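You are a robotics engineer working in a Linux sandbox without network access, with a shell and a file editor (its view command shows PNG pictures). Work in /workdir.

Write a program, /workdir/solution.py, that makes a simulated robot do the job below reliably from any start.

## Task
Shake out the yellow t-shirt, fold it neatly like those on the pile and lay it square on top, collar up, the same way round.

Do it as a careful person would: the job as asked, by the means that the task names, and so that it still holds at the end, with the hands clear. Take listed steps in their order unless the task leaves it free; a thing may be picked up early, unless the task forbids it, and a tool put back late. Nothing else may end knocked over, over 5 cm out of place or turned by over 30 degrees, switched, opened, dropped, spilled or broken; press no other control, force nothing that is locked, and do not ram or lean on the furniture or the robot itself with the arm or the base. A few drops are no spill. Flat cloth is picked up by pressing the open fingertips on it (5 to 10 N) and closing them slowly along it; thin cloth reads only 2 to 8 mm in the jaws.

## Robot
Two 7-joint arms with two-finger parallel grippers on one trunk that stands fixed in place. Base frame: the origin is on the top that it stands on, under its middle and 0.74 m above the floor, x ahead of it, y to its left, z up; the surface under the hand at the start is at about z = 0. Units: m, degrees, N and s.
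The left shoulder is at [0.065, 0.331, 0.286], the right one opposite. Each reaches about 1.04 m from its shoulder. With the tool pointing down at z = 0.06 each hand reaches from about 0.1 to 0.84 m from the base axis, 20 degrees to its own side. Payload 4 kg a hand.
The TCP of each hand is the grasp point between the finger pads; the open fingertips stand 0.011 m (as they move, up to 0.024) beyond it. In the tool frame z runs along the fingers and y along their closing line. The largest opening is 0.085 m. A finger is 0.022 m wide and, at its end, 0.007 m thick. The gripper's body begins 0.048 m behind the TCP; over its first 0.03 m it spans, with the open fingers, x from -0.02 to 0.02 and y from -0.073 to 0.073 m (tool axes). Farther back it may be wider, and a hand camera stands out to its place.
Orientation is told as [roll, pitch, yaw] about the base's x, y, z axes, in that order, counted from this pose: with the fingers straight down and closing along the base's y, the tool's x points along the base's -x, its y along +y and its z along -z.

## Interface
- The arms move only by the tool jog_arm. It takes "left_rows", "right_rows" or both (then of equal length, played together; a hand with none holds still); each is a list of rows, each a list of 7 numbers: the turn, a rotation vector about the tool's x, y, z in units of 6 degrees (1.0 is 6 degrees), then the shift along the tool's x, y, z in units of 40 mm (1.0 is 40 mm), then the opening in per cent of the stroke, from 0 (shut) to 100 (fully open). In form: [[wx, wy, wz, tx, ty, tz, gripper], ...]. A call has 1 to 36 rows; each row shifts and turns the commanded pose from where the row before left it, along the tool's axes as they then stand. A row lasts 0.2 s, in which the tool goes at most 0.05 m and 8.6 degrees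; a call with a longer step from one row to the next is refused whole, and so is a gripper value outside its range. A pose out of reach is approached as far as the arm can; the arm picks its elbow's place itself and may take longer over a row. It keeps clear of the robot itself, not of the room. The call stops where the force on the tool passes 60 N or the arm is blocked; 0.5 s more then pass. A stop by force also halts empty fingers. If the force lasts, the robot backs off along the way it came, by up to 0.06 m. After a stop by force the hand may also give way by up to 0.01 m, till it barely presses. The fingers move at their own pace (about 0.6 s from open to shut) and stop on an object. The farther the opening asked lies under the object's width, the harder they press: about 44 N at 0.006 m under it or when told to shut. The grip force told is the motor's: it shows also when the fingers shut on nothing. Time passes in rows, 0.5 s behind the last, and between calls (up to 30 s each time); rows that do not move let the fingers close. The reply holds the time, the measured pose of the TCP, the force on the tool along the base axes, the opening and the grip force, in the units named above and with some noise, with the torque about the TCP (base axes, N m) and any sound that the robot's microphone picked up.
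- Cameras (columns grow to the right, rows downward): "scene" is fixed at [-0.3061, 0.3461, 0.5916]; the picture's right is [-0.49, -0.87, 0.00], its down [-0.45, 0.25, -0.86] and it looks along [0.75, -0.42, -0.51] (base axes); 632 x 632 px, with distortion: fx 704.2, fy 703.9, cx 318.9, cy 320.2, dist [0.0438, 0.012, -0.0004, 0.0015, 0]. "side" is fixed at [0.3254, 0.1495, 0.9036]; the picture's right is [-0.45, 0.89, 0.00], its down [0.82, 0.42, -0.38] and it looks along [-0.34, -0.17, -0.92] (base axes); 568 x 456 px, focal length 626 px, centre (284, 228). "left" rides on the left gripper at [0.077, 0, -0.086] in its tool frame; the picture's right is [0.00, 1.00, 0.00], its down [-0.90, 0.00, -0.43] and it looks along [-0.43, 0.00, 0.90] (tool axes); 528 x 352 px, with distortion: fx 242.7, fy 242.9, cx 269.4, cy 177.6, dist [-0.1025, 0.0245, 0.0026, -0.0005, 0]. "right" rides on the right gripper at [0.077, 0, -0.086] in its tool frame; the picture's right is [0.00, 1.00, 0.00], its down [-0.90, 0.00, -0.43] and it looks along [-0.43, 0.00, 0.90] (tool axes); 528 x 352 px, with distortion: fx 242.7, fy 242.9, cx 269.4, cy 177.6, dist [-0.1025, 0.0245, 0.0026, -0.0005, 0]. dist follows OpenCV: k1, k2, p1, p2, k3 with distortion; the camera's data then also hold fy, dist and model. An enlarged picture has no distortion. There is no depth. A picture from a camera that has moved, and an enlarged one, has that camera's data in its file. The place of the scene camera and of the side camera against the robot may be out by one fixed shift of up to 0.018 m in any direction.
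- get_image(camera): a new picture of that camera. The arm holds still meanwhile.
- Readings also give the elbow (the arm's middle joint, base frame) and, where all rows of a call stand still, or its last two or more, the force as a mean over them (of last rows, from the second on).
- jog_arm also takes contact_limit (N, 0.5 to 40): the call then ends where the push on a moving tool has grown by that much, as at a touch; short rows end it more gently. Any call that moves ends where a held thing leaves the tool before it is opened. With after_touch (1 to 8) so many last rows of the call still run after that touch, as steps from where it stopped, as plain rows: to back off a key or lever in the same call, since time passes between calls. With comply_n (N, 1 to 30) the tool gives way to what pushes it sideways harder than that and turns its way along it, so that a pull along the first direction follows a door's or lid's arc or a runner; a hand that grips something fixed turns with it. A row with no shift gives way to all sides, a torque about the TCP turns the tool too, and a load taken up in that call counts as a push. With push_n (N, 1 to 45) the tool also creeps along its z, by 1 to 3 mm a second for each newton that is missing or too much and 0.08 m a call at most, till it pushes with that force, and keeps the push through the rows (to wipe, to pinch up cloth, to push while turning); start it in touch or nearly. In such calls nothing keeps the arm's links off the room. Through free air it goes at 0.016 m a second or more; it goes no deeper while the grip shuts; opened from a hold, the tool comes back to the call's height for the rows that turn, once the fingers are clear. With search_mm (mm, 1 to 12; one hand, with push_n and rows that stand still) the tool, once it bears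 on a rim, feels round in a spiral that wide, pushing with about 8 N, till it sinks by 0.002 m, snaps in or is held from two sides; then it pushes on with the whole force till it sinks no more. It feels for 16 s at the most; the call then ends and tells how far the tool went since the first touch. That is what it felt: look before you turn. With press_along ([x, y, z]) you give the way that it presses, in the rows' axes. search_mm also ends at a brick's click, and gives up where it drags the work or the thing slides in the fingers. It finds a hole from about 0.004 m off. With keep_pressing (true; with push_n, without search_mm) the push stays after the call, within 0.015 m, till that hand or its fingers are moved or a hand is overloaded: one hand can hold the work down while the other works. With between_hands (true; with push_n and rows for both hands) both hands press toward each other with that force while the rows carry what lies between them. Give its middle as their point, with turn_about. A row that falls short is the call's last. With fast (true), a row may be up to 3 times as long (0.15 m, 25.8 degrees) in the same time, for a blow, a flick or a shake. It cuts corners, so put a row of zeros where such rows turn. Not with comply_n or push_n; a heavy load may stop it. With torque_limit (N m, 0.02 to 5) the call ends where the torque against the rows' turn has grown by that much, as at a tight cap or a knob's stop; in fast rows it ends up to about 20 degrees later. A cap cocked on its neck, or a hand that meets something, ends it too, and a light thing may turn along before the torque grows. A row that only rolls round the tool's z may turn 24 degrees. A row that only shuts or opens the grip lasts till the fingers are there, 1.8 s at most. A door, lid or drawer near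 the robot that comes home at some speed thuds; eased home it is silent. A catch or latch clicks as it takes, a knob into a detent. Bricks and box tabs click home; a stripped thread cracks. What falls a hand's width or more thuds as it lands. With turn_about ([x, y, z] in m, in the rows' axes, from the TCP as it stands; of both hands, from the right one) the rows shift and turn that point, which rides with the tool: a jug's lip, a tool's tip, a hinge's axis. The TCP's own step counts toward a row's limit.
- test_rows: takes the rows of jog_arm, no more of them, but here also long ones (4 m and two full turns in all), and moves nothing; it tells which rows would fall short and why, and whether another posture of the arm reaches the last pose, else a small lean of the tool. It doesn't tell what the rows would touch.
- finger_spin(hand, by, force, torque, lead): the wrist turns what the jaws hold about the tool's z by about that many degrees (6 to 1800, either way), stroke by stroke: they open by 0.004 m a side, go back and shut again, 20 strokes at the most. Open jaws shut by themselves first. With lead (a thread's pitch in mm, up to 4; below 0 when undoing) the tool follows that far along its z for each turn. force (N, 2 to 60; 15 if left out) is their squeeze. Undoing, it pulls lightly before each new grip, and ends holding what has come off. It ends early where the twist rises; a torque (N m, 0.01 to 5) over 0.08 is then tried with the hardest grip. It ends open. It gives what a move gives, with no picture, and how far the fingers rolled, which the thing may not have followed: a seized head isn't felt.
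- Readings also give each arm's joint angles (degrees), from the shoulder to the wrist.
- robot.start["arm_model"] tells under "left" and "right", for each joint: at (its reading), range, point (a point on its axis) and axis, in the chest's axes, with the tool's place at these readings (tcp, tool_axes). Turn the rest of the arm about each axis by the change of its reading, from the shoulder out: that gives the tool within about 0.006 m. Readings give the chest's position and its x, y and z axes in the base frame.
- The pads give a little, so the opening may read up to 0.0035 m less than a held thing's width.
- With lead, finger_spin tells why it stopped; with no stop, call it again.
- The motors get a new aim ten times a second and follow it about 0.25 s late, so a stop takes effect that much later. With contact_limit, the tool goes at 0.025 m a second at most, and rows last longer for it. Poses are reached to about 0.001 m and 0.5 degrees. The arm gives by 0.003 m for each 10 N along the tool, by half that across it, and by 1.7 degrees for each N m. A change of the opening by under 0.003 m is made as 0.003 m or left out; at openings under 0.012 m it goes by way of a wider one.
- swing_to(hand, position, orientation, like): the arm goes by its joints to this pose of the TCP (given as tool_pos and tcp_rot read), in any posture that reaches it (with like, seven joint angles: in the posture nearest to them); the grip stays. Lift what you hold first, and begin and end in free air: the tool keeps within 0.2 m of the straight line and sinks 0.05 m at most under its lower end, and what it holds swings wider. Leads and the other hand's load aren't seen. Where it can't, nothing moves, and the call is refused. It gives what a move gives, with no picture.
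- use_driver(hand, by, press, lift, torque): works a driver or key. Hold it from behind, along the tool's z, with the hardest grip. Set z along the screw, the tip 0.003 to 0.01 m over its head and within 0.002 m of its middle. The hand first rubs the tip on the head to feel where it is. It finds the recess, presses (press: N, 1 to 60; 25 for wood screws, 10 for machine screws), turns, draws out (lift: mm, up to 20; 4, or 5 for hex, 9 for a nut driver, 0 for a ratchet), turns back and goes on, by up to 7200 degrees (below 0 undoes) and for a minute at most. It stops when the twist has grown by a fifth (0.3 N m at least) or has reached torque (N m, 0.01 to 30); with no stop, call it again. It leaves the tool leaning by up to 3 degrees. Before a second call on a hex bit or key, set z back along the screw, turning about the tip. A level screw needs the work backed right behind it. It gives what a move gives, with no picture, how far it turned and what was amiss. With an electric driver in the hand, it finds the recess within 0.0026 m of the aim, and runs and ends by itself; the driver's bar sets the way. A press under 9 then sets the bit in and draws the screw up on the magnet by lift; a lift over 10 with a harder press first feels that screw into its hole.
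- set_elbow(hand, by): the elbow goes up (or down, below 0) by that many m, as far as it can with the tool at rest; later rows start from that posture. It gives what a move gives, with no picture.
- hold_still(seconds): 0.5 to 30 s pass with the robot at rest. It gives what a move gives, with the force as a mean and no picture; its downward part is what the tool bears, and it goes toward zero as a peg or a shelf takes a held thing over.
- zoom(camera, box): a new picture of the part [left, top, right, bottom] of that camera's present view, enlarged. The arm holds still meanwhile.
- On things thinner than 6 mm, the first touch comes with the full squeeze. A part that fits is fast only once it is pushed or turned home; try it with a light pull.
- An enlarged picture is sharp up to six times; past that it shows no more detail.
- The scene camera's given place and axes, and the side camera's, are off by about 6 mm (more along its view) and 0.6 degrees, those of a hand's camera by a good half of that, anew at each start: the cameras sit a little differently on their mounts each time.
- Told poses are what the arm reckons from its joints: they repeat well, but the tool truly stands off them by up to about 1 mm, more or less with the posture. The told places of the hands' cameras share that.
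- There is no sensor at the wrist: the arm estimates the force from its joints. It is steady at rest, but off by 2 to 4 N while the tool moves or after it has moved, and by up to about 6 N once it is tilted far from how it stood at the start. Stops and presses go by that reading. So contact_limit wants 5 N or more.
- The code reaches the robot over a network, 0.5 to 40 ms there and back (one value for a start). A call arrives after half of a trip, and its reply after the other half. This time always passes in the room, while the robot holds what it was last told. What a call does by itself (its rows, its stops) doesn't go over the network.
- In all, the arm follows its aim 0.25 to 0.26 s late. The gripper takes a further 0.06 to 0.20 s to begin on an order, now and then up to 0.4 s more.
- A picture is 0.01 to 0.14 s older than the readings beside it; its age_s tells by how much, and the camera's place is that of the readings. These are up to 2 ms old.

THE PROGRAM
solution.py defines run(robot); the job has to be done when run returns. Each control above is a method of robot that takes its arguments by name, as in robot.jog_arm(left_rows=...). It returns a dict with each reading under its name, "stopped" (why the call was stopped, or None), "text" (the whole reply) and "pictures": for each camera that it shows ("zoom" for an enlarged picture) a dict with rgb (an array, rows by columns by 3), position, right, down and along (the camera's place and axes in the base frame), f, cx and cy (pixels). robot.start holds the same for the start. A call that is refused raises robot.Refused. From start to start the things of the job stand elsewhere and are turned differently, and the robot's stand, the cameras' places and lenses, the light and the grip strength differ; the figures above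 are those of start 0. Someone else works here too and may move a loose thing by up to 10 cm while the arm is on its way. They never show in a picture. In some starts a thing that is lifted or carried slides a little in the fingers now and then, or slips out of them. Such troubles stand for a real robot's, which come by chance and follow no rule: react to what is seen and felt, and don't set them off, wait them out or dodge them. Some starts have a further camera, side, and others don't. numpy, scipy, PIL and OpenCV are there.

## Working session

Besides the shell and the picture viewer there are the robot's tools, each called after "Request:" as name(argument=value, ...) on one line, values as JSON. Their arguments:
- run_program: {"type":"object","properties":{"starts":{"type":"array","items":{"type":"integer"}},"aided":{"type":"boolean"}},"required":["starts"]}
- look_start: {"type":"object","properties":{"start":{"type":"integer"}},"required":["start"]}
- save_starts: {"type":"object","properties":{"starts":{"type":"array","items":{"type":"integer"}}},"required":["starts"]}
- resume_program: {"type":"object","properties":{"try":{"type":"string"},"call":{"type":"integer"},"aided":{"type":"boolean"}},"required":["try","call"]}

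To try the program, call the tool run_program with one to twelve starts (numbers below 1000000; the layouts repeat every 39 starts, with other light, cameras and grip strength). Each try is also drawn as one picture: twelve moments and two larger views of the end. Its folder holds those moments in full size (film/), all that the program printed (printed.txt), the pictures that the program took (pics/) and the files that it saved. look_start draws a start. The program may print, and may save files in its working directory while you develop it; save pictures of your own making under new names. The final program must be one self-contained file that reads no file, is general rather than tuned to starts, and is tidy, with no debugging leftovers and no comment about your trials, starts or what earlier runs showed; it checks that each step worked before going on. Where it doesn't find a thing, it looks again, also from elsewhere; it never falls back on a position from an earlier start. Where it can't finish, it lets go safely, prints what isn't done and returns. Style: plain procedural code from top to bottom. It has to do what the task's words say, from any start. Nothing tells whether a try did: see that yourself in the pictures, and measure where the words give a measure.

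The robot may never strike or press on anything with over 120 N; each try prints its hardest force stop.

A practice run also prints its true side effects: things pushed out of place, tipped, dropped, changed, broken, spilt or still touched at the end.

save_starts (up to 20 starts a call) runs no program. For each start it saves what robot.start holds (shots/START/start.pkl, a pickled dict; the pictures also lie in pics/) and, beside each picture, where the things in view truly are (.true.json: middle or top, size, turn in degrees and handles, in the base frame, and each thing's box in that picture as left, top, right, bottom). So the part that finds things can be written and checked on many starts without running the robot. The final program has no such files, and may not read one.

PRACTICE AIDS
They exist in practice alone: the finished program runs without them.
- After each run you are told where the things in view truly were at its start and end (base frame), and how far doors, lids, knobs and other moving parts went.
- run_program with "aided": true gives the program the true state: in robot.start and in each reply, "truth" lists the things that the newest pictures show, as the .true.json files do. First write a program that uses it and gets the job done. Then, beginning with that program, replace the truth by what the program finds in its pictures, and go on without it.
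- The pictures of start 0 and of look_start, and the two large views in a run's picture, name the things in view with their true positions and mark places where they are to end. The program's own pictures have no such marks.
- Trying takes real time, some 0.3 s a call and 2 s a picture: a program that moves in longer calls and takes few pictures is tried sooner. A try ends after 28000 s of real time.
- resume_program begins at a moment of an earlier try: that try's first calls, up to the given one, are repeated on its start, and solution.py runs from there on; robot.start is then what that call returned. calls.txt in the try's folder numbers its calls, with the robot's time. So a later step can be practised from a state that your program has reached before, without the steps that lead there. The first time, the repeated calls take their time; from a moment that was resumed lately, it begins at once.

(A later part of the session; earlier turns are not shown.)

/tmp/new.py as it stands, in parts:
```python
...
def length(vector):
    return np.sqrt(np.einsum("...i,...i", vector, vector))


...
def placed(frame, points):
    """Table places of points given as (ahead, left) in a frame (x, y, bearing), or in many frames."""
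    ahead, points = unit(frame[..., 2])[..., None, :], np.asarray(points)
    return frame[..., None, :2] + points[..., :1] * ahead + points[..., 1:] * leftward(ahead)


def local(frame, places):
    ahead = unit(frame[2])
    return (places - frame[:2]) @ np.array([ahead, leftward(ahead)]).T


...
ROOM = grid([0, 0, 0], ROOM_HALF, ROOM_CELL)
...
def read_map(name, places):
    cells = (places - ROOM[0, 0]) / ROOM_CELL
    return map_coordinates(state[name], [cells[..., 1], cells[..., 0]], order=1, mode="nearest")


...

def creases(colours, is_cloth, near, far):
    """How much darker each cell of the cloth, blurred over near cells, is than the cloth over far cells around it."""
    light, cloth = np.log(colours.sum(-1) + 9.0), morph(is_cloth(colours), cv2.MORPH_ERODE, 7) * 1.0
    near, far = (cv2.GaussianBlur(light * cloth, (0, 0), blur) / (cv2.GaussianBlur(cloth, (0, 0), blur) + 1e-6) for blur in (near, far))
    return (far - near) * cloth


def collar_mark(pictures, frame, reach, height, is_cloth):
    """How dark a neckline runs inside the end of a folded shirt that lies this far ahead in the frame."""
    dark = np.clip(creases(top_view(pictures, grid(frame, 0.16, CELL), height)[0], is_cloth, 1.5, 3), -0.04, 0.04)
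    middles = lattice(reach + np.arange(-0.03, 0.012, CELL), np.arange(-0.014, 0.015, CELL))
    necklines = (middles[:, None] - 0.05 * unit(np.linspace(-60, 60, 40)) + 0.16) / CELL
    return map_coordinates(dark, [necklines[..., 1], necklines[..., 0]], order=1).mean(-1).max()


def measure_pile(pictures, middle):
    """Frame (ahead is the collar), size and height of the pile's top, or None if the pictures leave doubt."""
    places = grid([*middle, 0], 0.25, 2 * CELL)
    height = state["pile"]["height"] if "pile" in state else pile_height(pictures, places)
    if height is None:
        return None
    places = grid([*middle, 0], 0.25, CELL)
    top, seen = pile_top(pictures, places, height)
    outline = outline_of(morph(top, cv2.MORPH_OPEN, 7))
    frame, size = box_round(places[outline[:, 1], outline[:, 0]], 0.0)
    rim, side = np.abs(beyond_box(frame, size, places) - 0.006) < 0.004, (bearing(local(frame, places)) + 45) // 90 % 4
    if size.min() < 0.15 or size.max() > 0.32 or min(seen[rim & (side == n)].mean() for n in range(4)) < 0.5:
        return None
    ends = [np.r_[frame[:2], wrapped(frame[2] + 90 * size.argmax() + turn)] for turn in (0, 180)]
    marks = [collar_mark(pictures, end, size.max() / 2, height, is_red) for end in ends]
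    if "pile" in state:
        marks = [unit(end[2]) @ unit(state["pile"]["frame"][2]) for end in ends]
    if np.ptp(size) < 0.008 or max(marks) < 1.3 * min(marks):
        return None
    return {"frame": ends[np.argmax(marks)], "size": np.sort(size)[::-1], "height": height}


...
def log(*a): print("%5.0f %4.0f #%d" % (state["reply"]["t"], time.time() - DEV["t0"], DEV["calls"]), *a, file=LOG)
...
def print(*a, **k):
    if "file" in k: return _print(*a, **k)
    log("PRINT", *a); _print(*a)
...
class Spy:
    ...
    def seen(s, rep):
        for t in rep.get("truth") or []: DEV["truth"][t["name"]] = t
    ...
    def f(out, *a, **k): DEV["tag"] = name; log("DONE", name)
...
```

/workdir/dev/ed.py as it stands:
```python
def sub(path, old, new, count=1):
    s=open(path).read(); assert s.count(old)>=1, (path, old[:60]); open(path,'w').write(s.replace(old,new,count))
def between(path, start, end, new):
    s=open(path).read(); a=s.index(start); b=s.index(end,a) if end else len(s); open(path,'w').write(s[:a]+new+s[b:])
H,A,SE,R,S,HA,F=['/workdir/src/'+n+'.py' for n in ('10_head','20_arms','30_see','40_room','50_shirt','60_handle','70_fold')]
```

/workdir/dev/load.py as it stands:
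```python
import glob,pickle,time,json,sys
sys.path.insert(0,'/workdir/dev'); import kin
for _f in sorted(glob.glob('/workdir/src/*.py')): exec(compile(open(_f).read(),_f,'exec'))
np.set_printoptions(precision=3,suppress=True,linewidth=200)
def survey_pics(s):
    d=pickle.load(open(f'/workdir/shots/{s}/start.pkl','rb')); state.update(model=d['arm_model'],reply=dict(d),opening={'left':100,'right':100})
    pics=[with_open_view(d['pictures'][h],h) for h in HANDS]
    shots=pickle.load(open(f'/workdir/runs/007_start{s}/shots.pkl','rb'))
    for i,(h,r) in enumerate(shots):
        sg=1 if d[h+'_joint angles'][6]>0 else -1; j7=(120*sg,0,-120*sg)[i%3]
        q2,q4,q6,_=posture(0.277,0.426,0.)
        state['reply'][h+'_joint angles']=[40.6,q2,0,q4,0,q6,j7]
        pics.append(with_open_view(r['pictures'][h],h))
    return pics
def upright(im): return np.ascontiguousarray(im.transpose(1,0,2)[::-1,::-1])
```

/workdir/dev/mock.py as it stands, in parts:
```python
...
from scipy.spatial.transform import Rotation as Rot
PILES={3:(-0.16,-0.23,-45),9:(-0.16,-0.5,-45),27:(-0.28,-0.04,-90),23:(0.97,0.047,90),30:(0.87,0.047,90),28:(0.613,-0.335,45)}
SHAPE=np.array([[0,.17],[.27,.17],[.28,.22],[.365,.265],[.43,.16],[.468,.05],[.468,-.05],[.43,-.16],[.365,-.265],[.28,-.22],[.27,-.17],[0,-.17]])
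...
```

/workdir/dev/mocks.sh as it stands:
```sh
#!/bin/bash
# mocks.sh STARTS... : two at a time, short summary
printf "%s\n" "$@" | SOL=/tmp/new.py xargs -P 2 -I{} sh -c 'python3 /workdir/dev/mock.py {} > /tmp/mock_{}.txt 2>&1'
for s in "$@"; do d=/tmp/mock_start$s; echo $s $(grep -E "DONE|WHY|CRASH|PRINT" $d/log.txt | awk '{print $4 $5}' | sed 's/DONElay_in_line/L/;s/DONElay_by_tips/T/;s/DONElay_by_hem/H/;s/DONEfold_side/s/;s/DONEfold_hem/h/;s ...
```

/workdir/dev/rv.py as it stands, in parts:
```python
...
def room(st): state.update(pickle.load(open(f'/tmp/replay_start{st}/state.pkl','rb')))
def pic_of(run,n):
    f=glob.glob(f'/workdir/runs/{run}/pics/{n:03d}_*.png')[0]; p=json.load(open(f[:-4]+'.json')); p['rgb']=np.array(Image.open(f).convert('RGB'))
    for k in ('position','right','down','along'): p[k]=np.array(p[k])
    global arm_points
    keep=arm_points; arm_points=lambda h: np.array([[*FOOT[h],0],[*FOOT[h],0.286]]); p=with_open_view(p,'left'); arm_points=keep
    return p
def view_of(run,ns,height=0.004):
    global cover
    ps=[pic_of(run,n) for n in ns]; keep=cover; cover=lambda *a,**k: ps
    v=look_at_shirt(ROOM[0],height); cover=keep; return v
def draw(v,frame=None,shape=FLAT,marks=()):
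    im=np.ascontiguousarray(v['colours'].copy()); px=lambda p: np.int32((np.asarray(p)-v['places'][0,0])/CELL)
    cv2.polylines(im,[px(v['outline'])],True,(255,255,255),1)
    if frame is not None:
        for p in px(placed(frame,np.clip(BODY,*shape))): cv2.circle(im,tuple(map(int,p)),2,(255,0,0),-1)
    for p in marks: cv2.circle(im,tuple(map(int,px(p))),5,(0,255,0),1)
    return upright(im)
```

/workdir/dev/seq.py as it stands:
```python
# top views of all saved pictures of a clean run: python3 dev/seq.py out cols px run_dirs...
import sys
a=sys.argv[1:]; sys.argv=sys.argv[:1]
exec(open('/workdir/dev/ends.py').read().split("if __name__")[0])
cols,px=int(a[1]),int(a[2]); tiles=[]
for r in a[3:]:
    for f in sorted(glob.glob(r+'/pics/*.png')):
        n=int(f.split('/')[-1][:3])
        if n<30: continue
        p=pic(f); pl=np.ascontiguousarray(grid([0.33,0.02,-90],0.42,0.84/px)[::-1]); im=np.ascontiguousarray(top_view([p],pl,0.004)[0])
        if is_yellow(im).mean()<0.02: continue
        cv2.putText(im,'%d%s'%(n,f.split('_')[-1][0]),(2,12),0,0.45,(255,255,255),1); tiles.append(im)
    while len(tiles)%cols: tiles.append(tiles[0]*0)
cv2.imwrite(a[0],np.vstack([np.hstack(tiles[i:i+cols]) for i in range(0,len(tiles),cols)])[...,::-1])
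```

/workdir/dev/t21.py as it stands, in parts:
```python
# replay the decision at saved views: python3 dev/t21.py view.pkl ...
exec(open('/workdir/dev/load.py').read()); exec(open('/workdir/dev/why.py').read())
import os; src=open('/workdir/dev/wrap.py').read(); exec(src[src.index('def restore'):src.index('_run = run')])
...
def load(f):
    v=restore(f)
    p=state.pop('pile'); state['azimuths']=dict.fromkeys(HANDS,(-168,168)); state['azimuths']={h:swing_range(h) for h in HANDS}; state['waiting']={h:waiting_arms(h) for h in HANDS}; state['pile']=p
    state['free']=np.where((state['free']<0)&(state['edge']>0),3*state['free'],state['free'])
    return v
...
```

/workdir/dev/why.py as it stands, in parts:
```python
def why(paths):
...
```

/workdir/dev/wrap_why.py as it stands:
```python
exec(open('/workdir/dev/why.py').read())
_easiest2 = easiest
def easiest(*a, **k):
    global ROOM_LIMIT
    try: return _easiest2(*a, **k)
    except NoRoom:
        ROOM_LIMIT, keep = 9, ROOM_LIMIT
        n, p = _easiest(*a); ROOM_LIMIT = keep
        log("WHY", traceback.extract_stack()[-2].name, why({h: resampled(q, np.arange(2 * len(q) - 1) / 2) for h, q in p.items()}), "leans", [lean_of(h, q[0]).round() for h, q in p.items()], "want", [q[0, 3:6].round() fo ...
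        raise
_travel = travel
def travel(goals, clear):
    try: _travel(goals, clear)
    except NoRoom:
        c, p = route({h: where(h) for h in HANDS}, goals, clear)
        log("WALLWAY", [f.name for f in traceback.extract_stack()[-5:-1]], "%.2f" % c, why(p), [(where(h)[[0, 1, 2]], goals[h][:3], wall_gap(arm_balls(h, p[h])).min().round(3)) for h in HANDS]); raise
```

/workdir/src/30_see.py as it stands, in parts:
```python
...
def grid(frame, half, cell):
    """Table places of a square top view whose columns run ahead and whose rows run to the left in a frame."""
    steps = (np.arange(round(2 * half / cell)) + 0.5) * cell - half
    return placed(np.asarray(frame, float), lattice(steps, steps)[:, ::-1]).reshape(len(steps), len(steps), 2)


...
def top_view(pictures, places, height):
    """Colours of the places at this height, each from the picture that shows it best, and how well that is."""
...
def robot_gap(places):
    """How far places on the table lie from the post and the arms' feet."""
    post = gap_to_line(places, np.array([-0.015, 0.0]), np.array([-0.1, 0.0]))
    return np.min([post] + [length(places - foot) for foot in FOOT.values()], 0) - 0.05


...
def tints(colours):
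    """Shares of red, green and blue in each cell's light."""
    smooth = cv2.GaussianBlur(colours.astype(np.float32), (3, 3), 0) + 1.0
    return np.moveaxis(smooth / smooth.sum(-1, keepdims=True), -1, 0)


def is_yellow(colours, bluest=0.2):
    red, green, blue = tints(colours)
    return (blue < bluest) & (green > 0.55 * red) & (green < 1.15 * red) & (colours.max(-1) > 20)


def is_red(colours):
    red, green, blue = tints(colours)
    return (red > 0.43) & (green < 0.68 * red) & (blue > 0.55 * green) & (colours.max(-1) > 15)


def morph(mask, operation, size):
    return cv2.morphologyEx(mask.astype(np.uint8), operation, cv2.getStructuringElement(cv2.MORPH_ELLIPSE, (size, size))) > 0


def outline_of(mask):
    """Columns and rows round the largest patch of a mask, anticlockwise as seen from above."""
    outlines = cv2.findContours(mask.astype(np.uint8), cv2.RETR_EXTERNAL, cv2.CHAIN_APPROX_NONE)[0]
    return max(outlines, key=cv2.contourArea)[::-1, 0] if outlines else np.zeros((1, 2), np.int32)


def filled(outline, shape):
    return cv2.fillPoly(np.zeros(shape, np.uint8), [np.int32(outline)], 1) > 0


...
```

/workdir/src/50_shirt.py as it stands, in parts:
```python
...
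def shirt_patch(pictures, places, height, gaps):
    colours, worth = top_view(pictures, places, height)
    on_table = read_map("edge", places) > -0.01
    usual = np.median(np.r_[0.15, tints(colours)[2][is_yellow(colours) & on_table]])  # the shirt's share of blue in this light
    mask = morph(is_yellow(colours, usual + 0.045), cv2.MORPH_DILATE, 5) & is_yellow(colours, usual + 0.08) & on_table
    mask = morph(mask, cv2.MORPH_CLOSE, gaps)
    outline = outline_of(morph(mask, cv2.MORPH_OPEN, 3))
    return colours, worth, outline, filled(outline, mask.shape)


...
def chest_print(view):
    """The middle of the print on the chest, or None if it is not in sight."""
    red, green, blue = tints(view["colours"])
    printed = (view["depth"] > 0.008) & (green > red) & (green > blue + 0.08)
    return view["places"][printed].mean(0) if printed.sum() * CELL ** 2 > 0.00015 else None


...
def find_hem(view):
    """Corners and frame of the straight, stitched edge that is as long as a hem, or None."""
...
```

View /workdir/v/a.png

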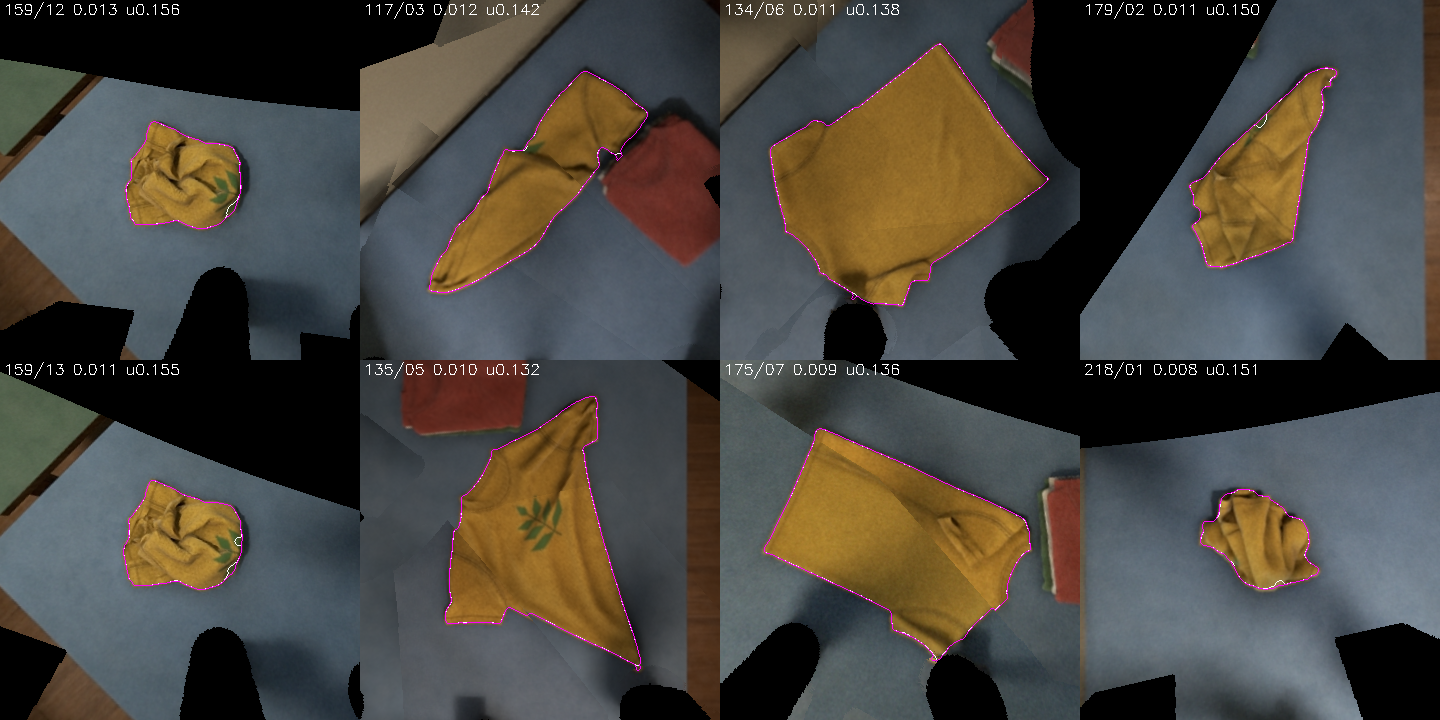

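```bash
cd /workdir; sed -i 's/usual + 0.045/usual + 0.055/' src/50_shirt.py; cat > /tmp/d.py <<'E'
exec(open('/workdir/dev/rv.py').read()); exec(open('/workdir/dev/why.py').read()); room(244533); T=[]
run='034_start244533'; ns=[int(f.split('/')[-1][:3]) for f in sorted(glob.glob(f'/workdir/runs/{run}/pics/*.json')) if json.load(open(f))['position'][2]>0.45]
ns=[n for n in ns if n>100]; G=[[ns[0]]]
for n in ns[1:]:
    if n-G[-1][-1]<=9: G[-1].append(n)
    else: G.append([n])
new=shirt_patch
def old(pictures, places, height, gaps):
    colours, worth = top_view(pictures, places, height)
    mask = morph(is_yellow(colours,0.17), cv2.MORPH_DILATE, 5) & is_yellow(colours, 0.225) & (read_map("edge", places) > -0.01)
    mask = morph(mask, cv2.MORPH_CLOSE, gaps); outline = outline_of(morph(mask, cv2.MORPH_OPEN, 3))
    return colours, worth, outline, filled(outline, mask.shape)
for g in G[:20]:
    shirt_patch=old; vo=view_of(run,g); shirt_patch=new; v=view_of(run,g)
    ho=find_hem(vo) if vo['area']>0.115 else None; h=find_hem(v) if v['area']>0.115 else None
    print(g,'area %.3f %.3f'%(vo['area'],v['area']),'hem',ho is not None,h is not None,'print',chest_print(v) is not None)
    im=draw(v,marks=h[0] if h else ()); im=cv2.resize(im,(300,300),interpolation=cv2.INTER_AREA); cv2.putText(im,str(g[0]),(3,14),0,0.5,(255,255,255),1); T.append(im)
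while len(T)%5: T.append(T[0]*0)
cv2.imwrite('/workdir/v/a.png',np.vstack([np.hstack(T[i:i+5]) for i in range(0,len(T),5)])[...,::-1])
E
python3 /tmp/d.py
```

```text
[101] area 0.092 0.114 hem False False print False
[117, 119, 121] area 0.089 0.142 hem False True print False
[141, 143] area 0.069 0.091 hem False False print False
[158, 160] area 0.095 0.127 hem False True print False
[176] area 0.039 0.056 hem False False print False
[188] area 0.050 0.063 hem False False print False
[203, 206] area 0.065 0.076 hem False False print False
[221, 224] area 0.063 0.070 hem False False print False
[241, 243] area 0.131 0.142 hem False False print False
[260, 263] area 0.117 0.134 hem False True print False
[280, 283] area 0.098 0.119 hem False False print False
[299] area 0.033 0.061 hem False False print False
[312] area 0.025 0.034 hem False False print False
[323] area 0.058 0.071 hem False False print False
[339, 342, 346] area 0.104 0.111 hem False False print False
[362, 365] area 0.124 0.145 hem True True print False
[384, 386, 388, 393] area 0.151 0.166 hem False True print False
[405, 407] area 0.131 0.171 hem True True print False
[425, 427, 429, 431] area 0.145 0.160 hem True True print False
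[448, 451] area 0.129 0.157 hem False True print False
```

View /workdir/v/a.png

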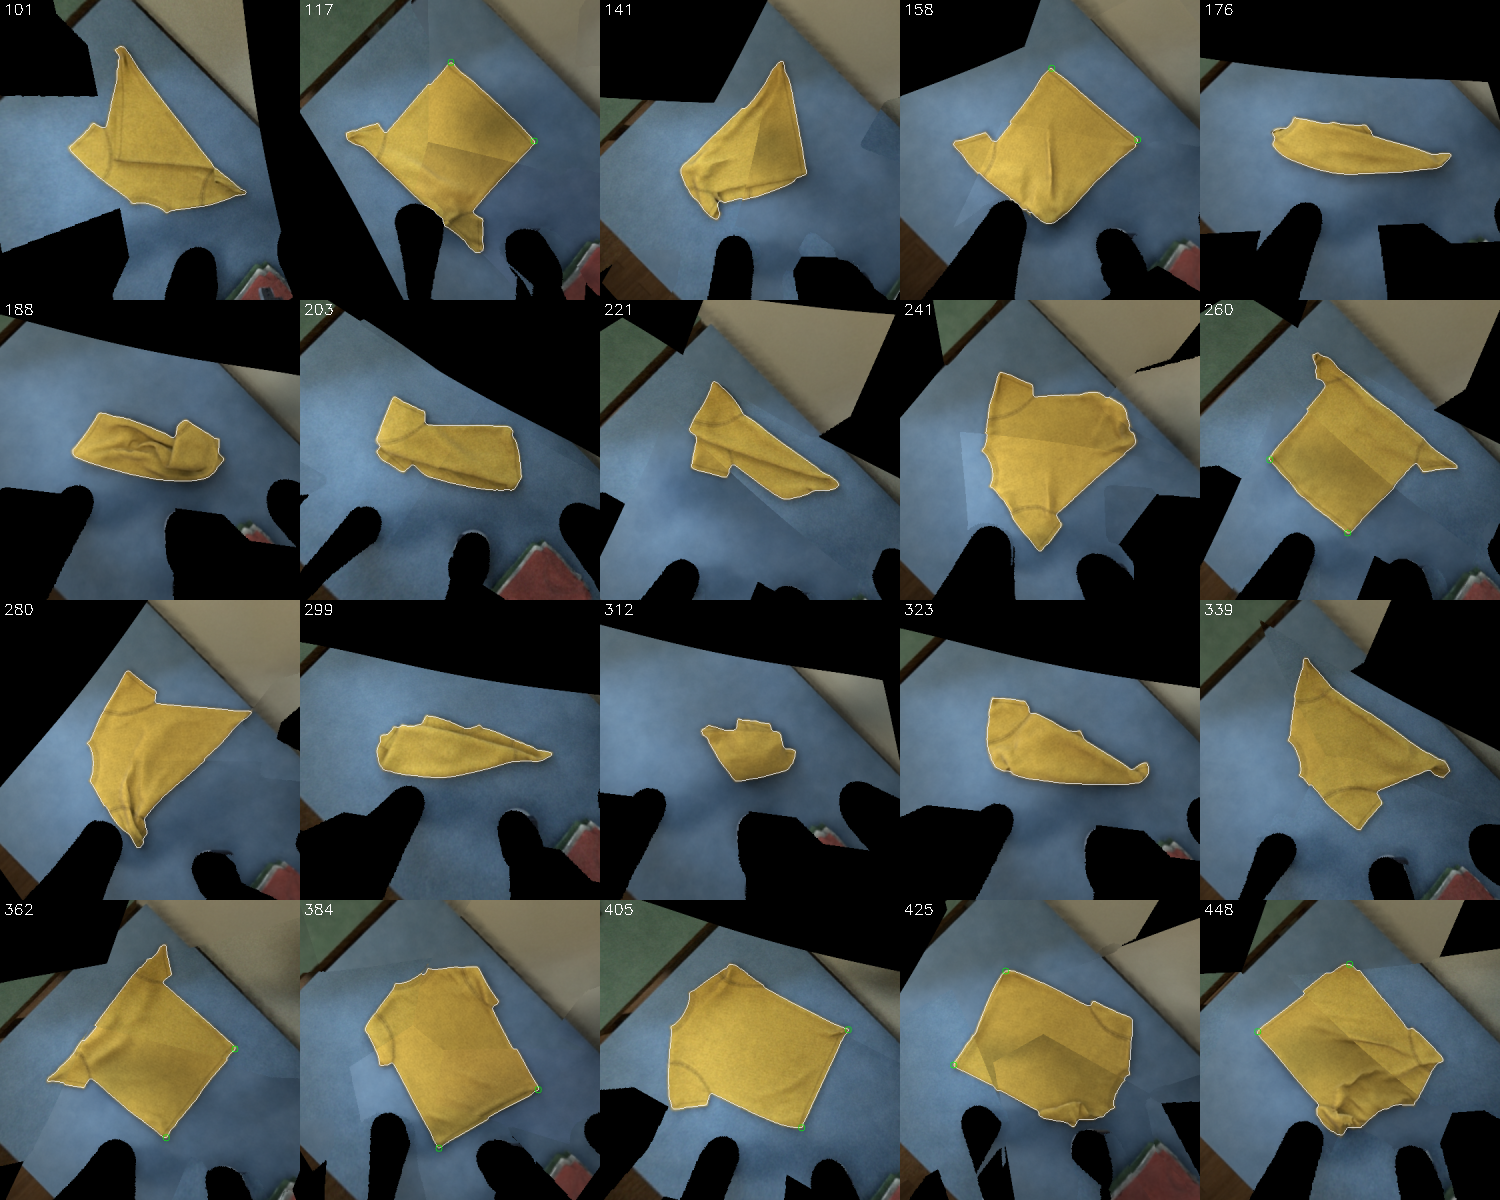

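```bash
cd /workdir; cat > /tmp/e.py <<'E'
exec(open('/workdir/dev/rv.py').read())
P=json.load(open('/workdir/dev/piles.json')); P['28']=(0.613,-0.335,45)
runs=sorted(glob.glob('/workdir/runs/02[4-9]_*')+glob.glob('/workdir/runs/03*_*')); seen=set(); out=[]
runs=[r for r in runs if not (r.split('start')[-1] in seen or seen.add(r.split('start')[-1]))][int(sys.argv[1])::2]
for r in runs:
    st=int(r.split('start')[-1]); fr=np.array(P[str(st%39)],float); fs=[f for f in sorted(glob.glob(r+'/pics/*.png')) if '000_' not in f and ('left' in f or 'right' in f)][:13]
    if len(fs)<10: continue
    try: ps=[pic_of(r[14:],int(f.split('/')[-1][:3])) for f in fs]
    except Exception as e: continue
    pl=grid([*placed(fr,[[-0.03,0.34]])[0],fr[2]],0.64,0.01); L=local(fr,pl); inside=(np.abs(L[...,0]+0.03)<0.38)&(length(L)>0.25)&(robot_gap(pl)>0.08)
    c,w=top_view(ps,pl,0.); red,green,blue=tints(c); m=inside&(w>0.2)&~morph(is_yellow(c,0.24),cv2.MORPH_DILATE,7)
    tb=np.percentile((blue-red)[m],[20,50]); tg=np.percentile((blue-green)[m],[20,50])
    pp=grid(fr,0.08,0.004); best=max(ps,key=lambda p: top_view([p],pp,0.06)[1].mean()); c,w=top_view([best],pp,0.06); red,green,blue=tints(c); m=w>0
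    if m.sum()<200: continue
    out.append((st,*tb,*tg,np.percentile(red[m],25),np.percentile((green/red)[m],75),np.percentile((blue/green)[m],25),np.median(c[m].max(-1)),is_red(c)[m].mean()))
np.save(f'/tmp/e{sys.argv[1]}.npy',out)
E
python3 /tmp/e.py 0 & python3 /tmp/e.py 1; wait; python3 - <<'E'
import numpy as np
np.set_printoptions(precision=3,suppress=True,linewidth=200)
D=np.vstack([np.load(f'/tmp/e{i}.npy') for i in (0,1)]); print(len(D))
for n,name in enumerate('b-r20 b-r50 b-g20 b-g50 red25 g/r75 b/g25 bright isred'.split(),1):
    o=np.argsort(D[:,n]); print(name,np.percentile(D[:,n],[0,2,10,50,90,98,100]),D[o[:3],0].astype(int),D[o[-3:],0].astype(int))
E
```

```text
48
b-r20 [0.013 0.024 0.029 0.061 0.085 0.101 0.119] [   231 296403    212] [   144  55744 244533]
b-r50 [0.033 0.041 0.051 0.082 0.106 0.117 0.14 ] [204 213 135] [   126    136 244533]
b-g20 [-0.003  0.     0.012  0.023  0.042  0.05   0.056] [296403    164    175] [434444 244533  55744]
b-g50 [0.009 0.015 0.021 0.039 0.054 0.064 0.065] [175 213 204] [434444  55744 244533]
red25 [0.492 0.503 0.51  0.534 0.554 0.564 0.569] [244533    136    166] [135 213 204]
g/r75 [0.429 0.436 0.448 0.475 0.513 0.525 0.54 ] [204 135 213] [   166    136 244533]
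b/g25 [0.736 0.743 0.76  0.815 0.861 0.886 0.892] [213 175 204] [434444 244533  55744]
bright [ 60.    65.64  79.4   97.5  117.   130.78 143.  ] [  195   117 17043] [  136 55744   167]
isred [1. 1. 1. 1. 1. 1. 1.] [120 126 134] [396219 434444  55744]
```

```bash
cd /workdir; cut -c1-150 runs/034_start390129/printed.txt; echo; cut -c1-150 runs/034_start17043/printed.txt; python3 dev/seq.py v/a.png 10 190 runs/034_start390129; python3 -c "
from PIL import Image; print(Image.open('/workdir/v/a.png').size)"
```

```text
trying again: the arm was stopped: stopped in row 9 (right hand): the arm was blocked; the commanded pose is now the measured one
trying again: the fingers did not get hold of the cloth
trying again: the fingers did not get hold of the cloth
trying again: the fingers did not get hold of the cloth
not done: the shirt could not be folded and stacked
trying again: the fingers did not get hold of the cloth
trying again: the fingers did not get hold of the cloth
trying again: the fingers did not get hold of the cloth
trying again: the fingers did not get hold of the cloth
trying again: the cloth is not in the fingers
not done: the shirt could not be spread out
The job is not done: the yellow shirt does not lie neatly folded on the pile.

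trying again: the left hand did not get to its place
trying again: the fingers did not get hold of the cloth
trying again: the fingers did not get hold of the cloth
trying again: the fingers did not get hold of the cloth
trying again: the fingers did not get hold of the cloth
trying again: the fingers did not get hold of the cloth
trying again: the fingers did not get hold of the cloth
trying again: the arm was stopped: stopped in row 9 (left hand): the arm was blocked (upper arm on something outside); the commanded pose is now the m
not done: the shirt could not be folded and stacked
The job is not done: the yellow shirt does not lie neatly folded on the pile.
(1900, 1140)
```

View /workdir/v/a.png

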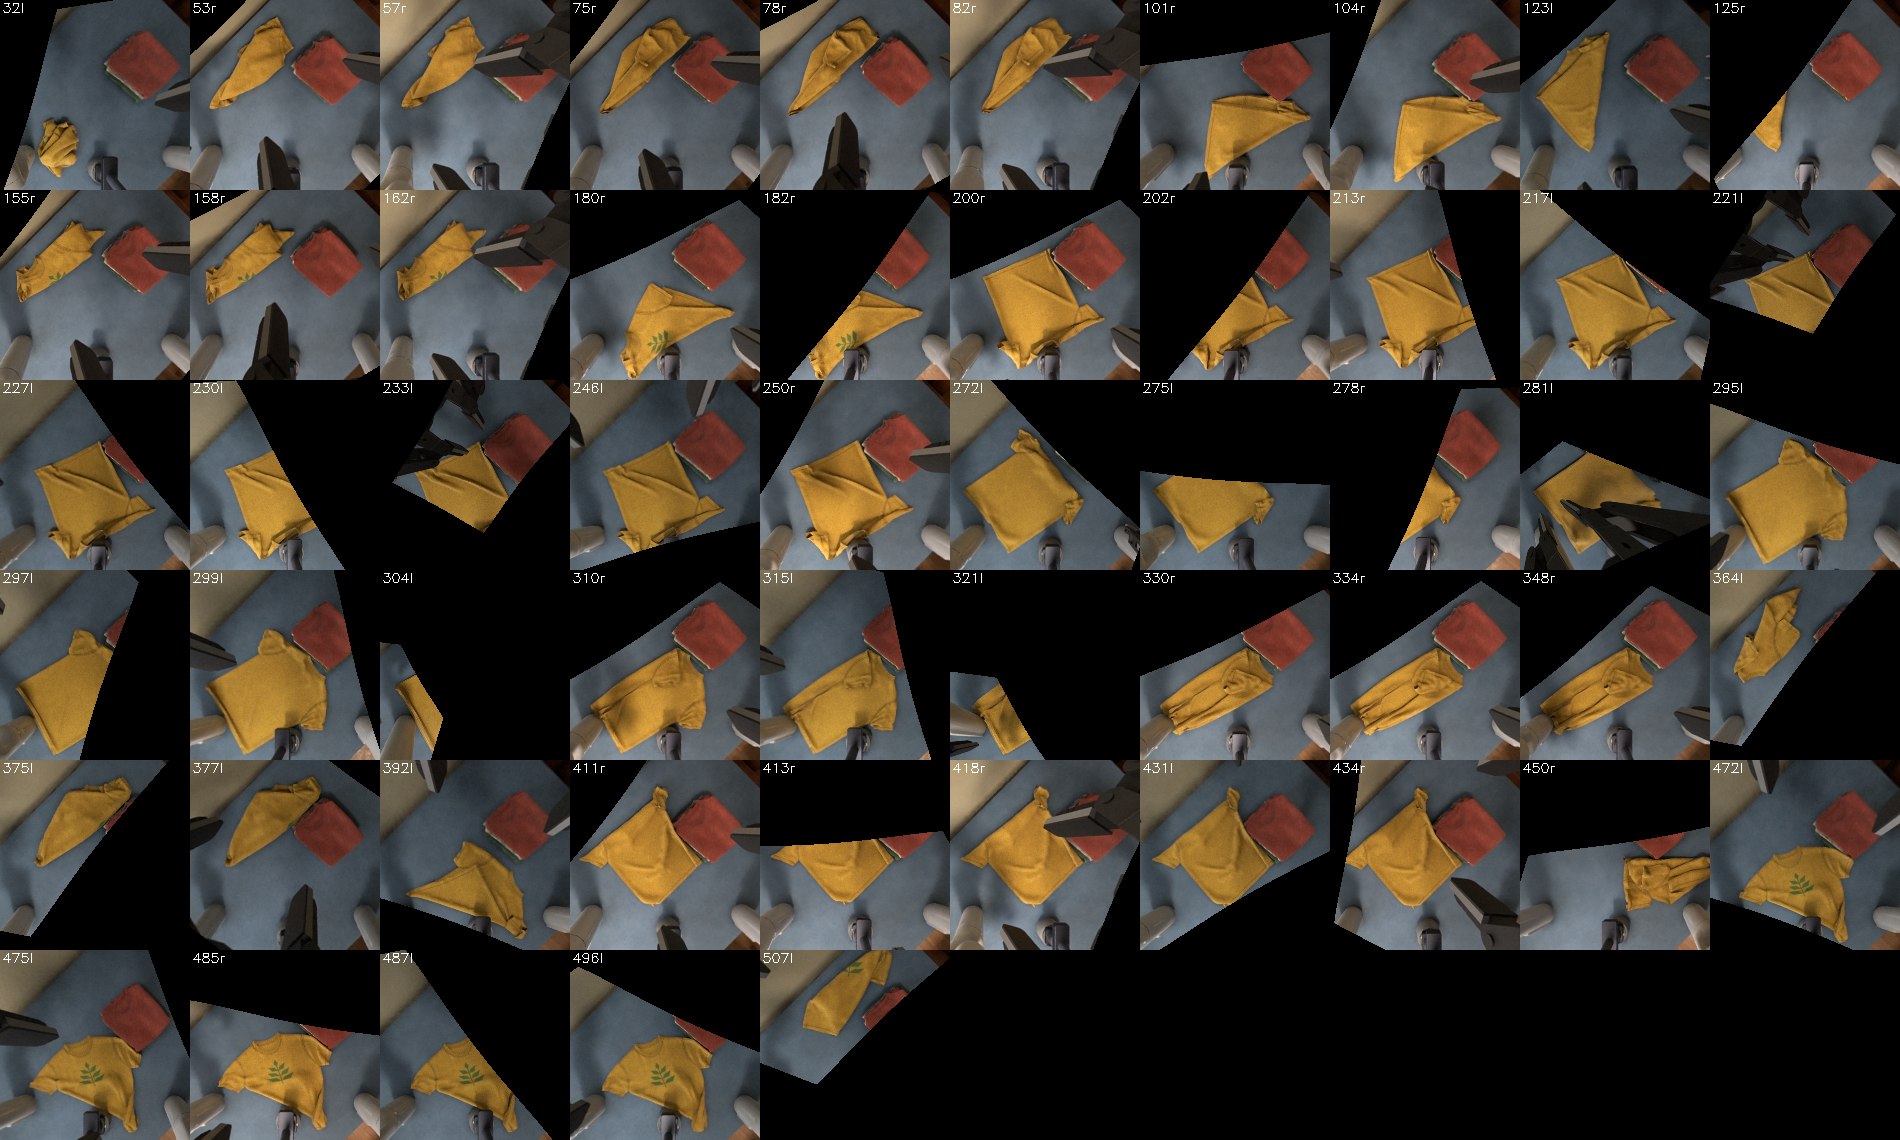

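```bash
cd /workdir; python3 - <<'E'
exec(open('/workdir/dev/ed.py').read())
sub(R,'''def creases(colours, is_cloth, near, far):
    """How much darker each cell of the cloth, blurred over near cells, is than the cloth over far cells around it."""
    light, cloth = np.log(colours.sum(-1) + 9.0), morph(is_cloth(colours), cv2.MORPH_ERODE, 7) * 1.0
    near, far = (cv2.GaussianBlur(light * cloth, (0, 0), blur) / (cv2.GaussianBlur(cloth, (0, 0), blur) + 1e-6) for blur in (near, far))
''','''def creases(colours):
    """How much darker each cell of the pile's top is than the cloth around it."""
    light, cloth = np.log(colours.sum(-1) + 9.0), morph(is_red(colours), cv2.MORPH_ERODE, 7) * 1.0
    near, far = (cv2.GaussianBlur(light * cloth, (0, 0), blur) / (cv2.GaussianBlur(cloth, (0, 0), blur) + 1e-6) for blur in (1.5, 3))
''')
sub(R,"def collar_mark(pictures, frame, reach, height, is_cloth):","def collar_mark(pictures, frame, reach, height):")
sub(R,"height)[0], is_cloth, 1.5, 3), -0.04, 0.04)","height)[0]), -0.04, 0.04)")
sub(R,"collar_mark(pictures, end, size.max() / 2, height, is_red)","collar_mark(pictures, end, size.max() / 2, height)")
E
cat src/*.py dev/wrap.py dev/wrap_why.py > /tmp/new.py; (dev/mocks.sh 3 27 23 17 13 0 > /tmp/mocks.out 2>&1 &) ; cat > /tmp/f.py <<'E'
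exec(open('/workdir/dev/rv.py').read()); T=[]
P=json.load(open('/workdir/dev/piles.json'))
for st in (373358,434444):
    run=f'034_start{st}'; fs=[f for f in sorted(glob.glob(f'/workdir/runs/{run}/pics/*.json')) if json.load(open(f))['position'][2]>0.45][-12:]
    for f in fs:
        p=pic_of(run,int(f.split('/')[-1][:3])); c,w=top_view([p],ROOM,0.01); m=is_yellow(c)&(w>0.3)&(np.abs(local(np.array(P[str(st%39)]),ROOM)[...,0]+0.03)<0.4)
        mid=np.median(ROOM[m],0) if m.any() else np.array([.3,0]); im=upright(top_view([p],grid([*mid,0],0.3,0.002),0.01)[0]); cv2.putText(im,f.split('/')[-1][:5],(3,14),0,0.5,(255,255,255),1); T.append(im)
cv2.imwrite('/workdir/v/a.png',np.vstack([np.hstack(T[i:i+6]) for i in range(0,len(T),6)])[...,::-1])
E
python3 /tmp/f.py
```

```text
(no output)
```

View /workdir/v/a.png

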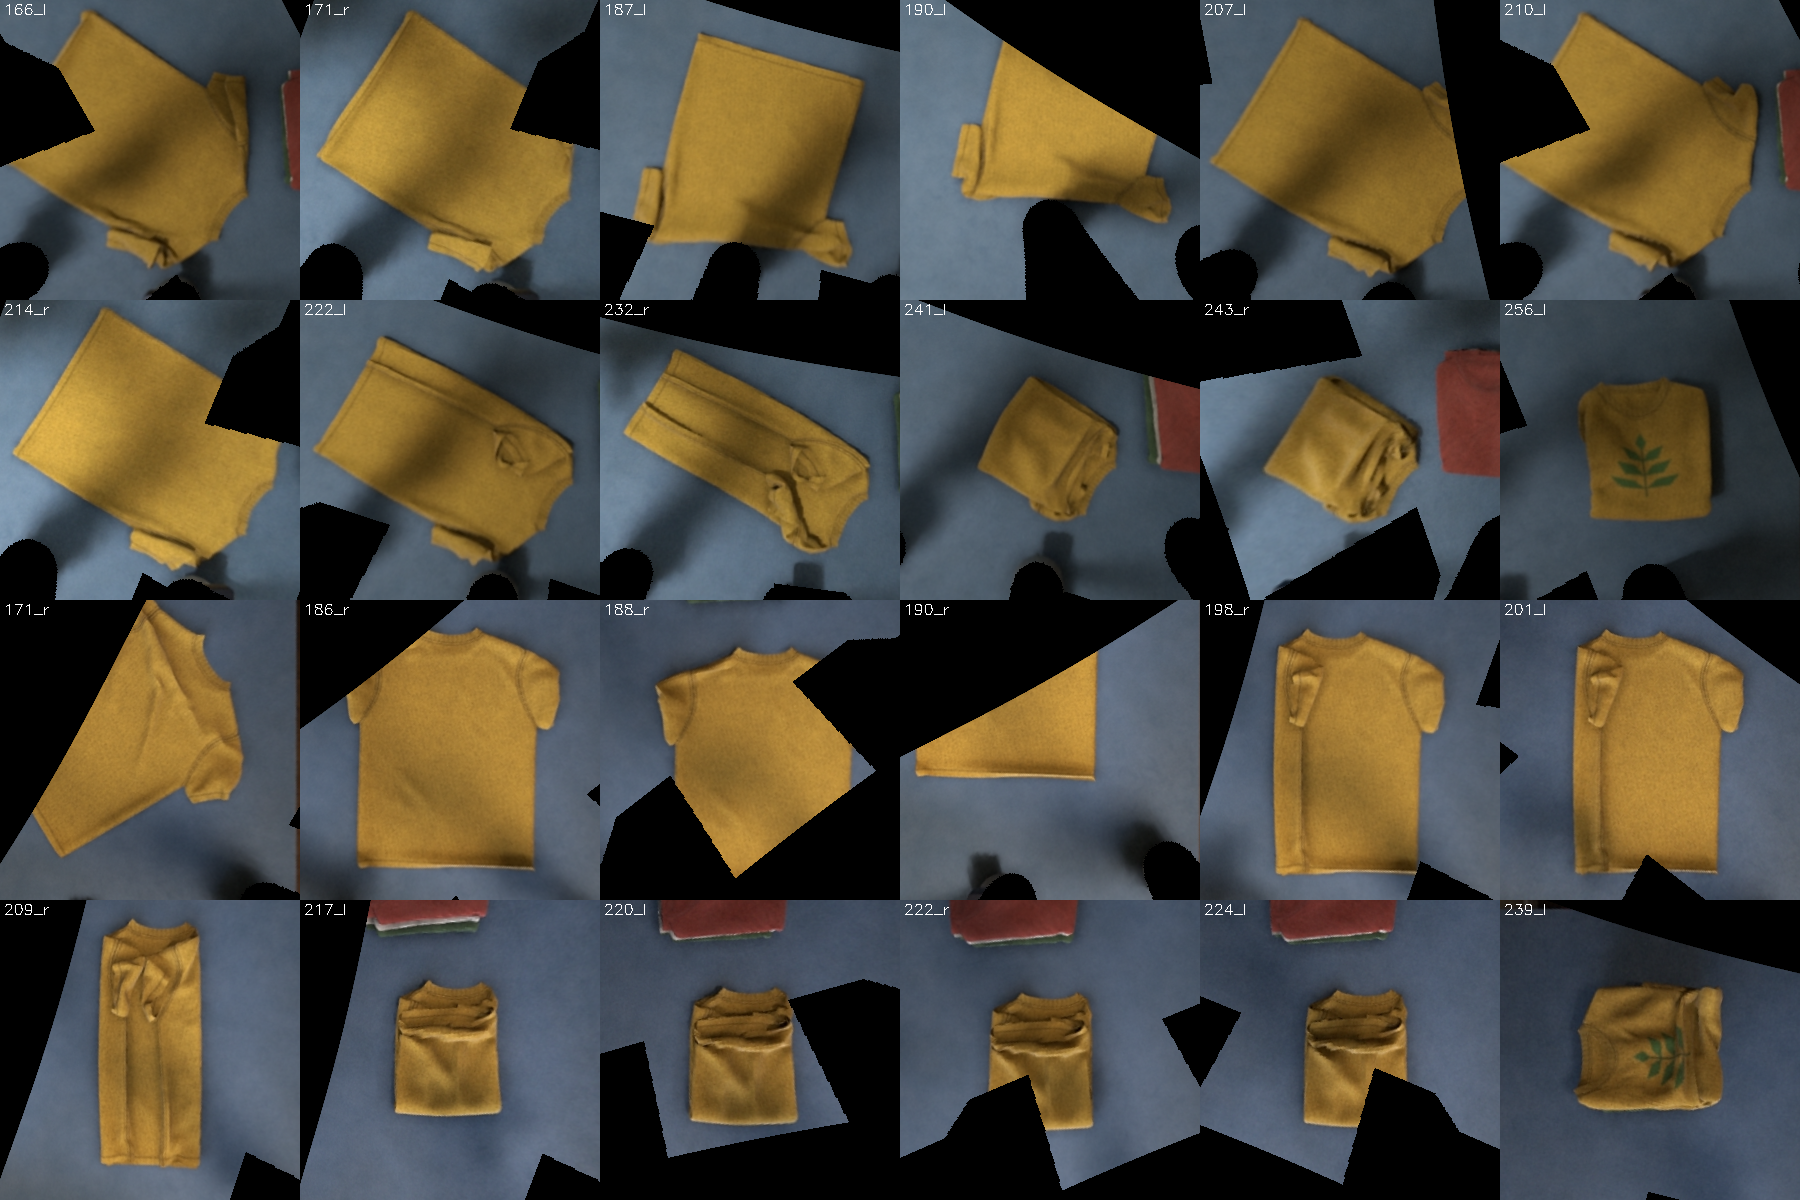

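```bash
cd /workdir; while pgrep -f dev/mock.py >/dev/null; do sleep 3; done; sleep 1; cat /tmp/mocks.out; grep -h MOCK /tmp/mock_{3,27,23,17,13,0}.txt | cut -c1-160 | head -20
```

```text
3 LLTTHssh(c)K. 1 sim time 465 holding 131 real 103
27 LLTTHssh(c)K. 1 sim time 418 holding 140 real 99
23 LLTTHssh(c)KPRINTnotLLLTTTTT! 0 sim time 563 holding 257 real 170
17 LLTTHsshK. 3 sim time 330 holding 116 real 94
13 LLTTHsshK. 0 sim time 288 holding 110 real 90
0 LLTTHsshK. 1 sim time 388 holding 114 real 93
MOCK wall/post 55.5 right 0.1 0.015 [-0.02 -0.17  0.29]
MOCK wall/post 30 left 0.465 0.011 [-0.2   0.07  0.43]
MOCK arms 102.90000000000002 -0.021 [ 0.27 -0.27  0.37] [ 0.33 -0.06  0.44] (np.int64(8), np.int64(6)) [70. 40. -1. 37.  0. 92. 22.] [ 45.  10.  -0.  72.   0.  
MOCK arms 303.99999999999994 -0.022 [0.35 0.03 0.15] [ 0.26 -0.11  0.15] (np.int64(13), np.int64(13)) [ 31.  33.  -4.  97. -16.  63. 100.] [ 26.   8. -10. 134. 
MOCK arms 306.49999999999994 -0.021 [0.37 0.02 0.03] [ 0.26 -0.1   0.03] (np.int64(13), np.int64(13)) [ 28.  48.  -7.  96. -15.  50. 110.] [ 22.  34. -21. 141. 
MOCK wall/post 131.40000000000006 right 0.546 0.012 [ 0.02 -0.14  0.06]
```

```bash
cd /workdir; grep -n -E "WHY|PRINT|sides|DONE stack|plan carry|plan stack|pile " /tmp/mock_start23/log.txt | cut -c1-250 | head -20; grep placed /tmp/mock_23.txt; cat runs/034_start434444/printed.txt; cat dev/piles.json | tr -d '\n ' | grep -o '"\(23\|30\|18\)":\[[^]]*\]'
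```

```text
8:   51   10 #26 pile {'frame': array([ 0.971,  0.047, 90.   ]), 'size': array([0.226, 0.202]), 'height': np.float64(0.055000000000000014)} {}
13:   63   12 #34 pile {'frame': array([ 0.974,  0.047, 90.   ]), 'size': array([0.23 , 0.206]), 'height': np.float64(0.04750635320019806)} {}
82:  282   96 #144 pile {'frame': array([ 0.974,  0.047, 90.   ]), 'size': array([0.226, 0.206]), 'height': np.float64(0.04750635320019806)} {}
83:  282   96 #144 sides [ 0.216 -0.099  0.458  0.101] size [0.242 0.2  ]
85:  282  101 #144 WHY carry_plan l.lim[24]=0.25 l@[0.5  0.07] r@[ 0.51 -0.09] clash[22]=0.05 leans [array([10., -7.]), array([10.,  7.])] want [array([ 10.,  -7., 272.]), array([ 10.,   7., -88.])]
86:  282  101 #144 sides [-0.458 -0.101 -0.216  0.099] size [0.242 0.2  ]
97:  335  106 #162 DONE stack
99:  338  107 #164 sides [-0.124 -0.083  0.116  0.115] size [0.24  0.198]
100:  338  107 #164 PRINT not done: the shirt does not lie square on the pile
placed 1 hands [[0.116, -0.088], [-0.124, -0.088], [-0.124, 0.112], [0.116, 0.112]]
trying again: the fingers did not get hold of the cloth
The yellow shirt lies folded on the pile.
"30":[0.82,0.047,90.0]
"18":[0.72,0.047,90.0]
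"23":[0.92,0.047,90.0]
```

```bash
cd /workdir; sed -i 's/23:(0.97,0.047,90),30:(0.87,0.047,90)/23:(0.92,0.047,90),30:(0.82,0.047,90)/' dev/mock.py; rm -rf old/src_034b; cp -r src old/src_035; cat src/*.py > solution.py; python3 -m pyflakes solution.py 2>&1 | head; python3 -c "
import ast,random; ast.parse(open('/workdir/solution.py').read()); s=random.SystemRandom().sample(range(1000,1000000),12); print(s,[x%39 for x in s])"
```

```text
python3.13: No module named pyflakes
[712612, 352665, 176413, 462329, 330803, 344799, 172565, 496099, 996903, 963064, 370872, 277673] [4, 27, 16, 23, 5, 0, 29, 19, 24, 37, 21, 32]
```

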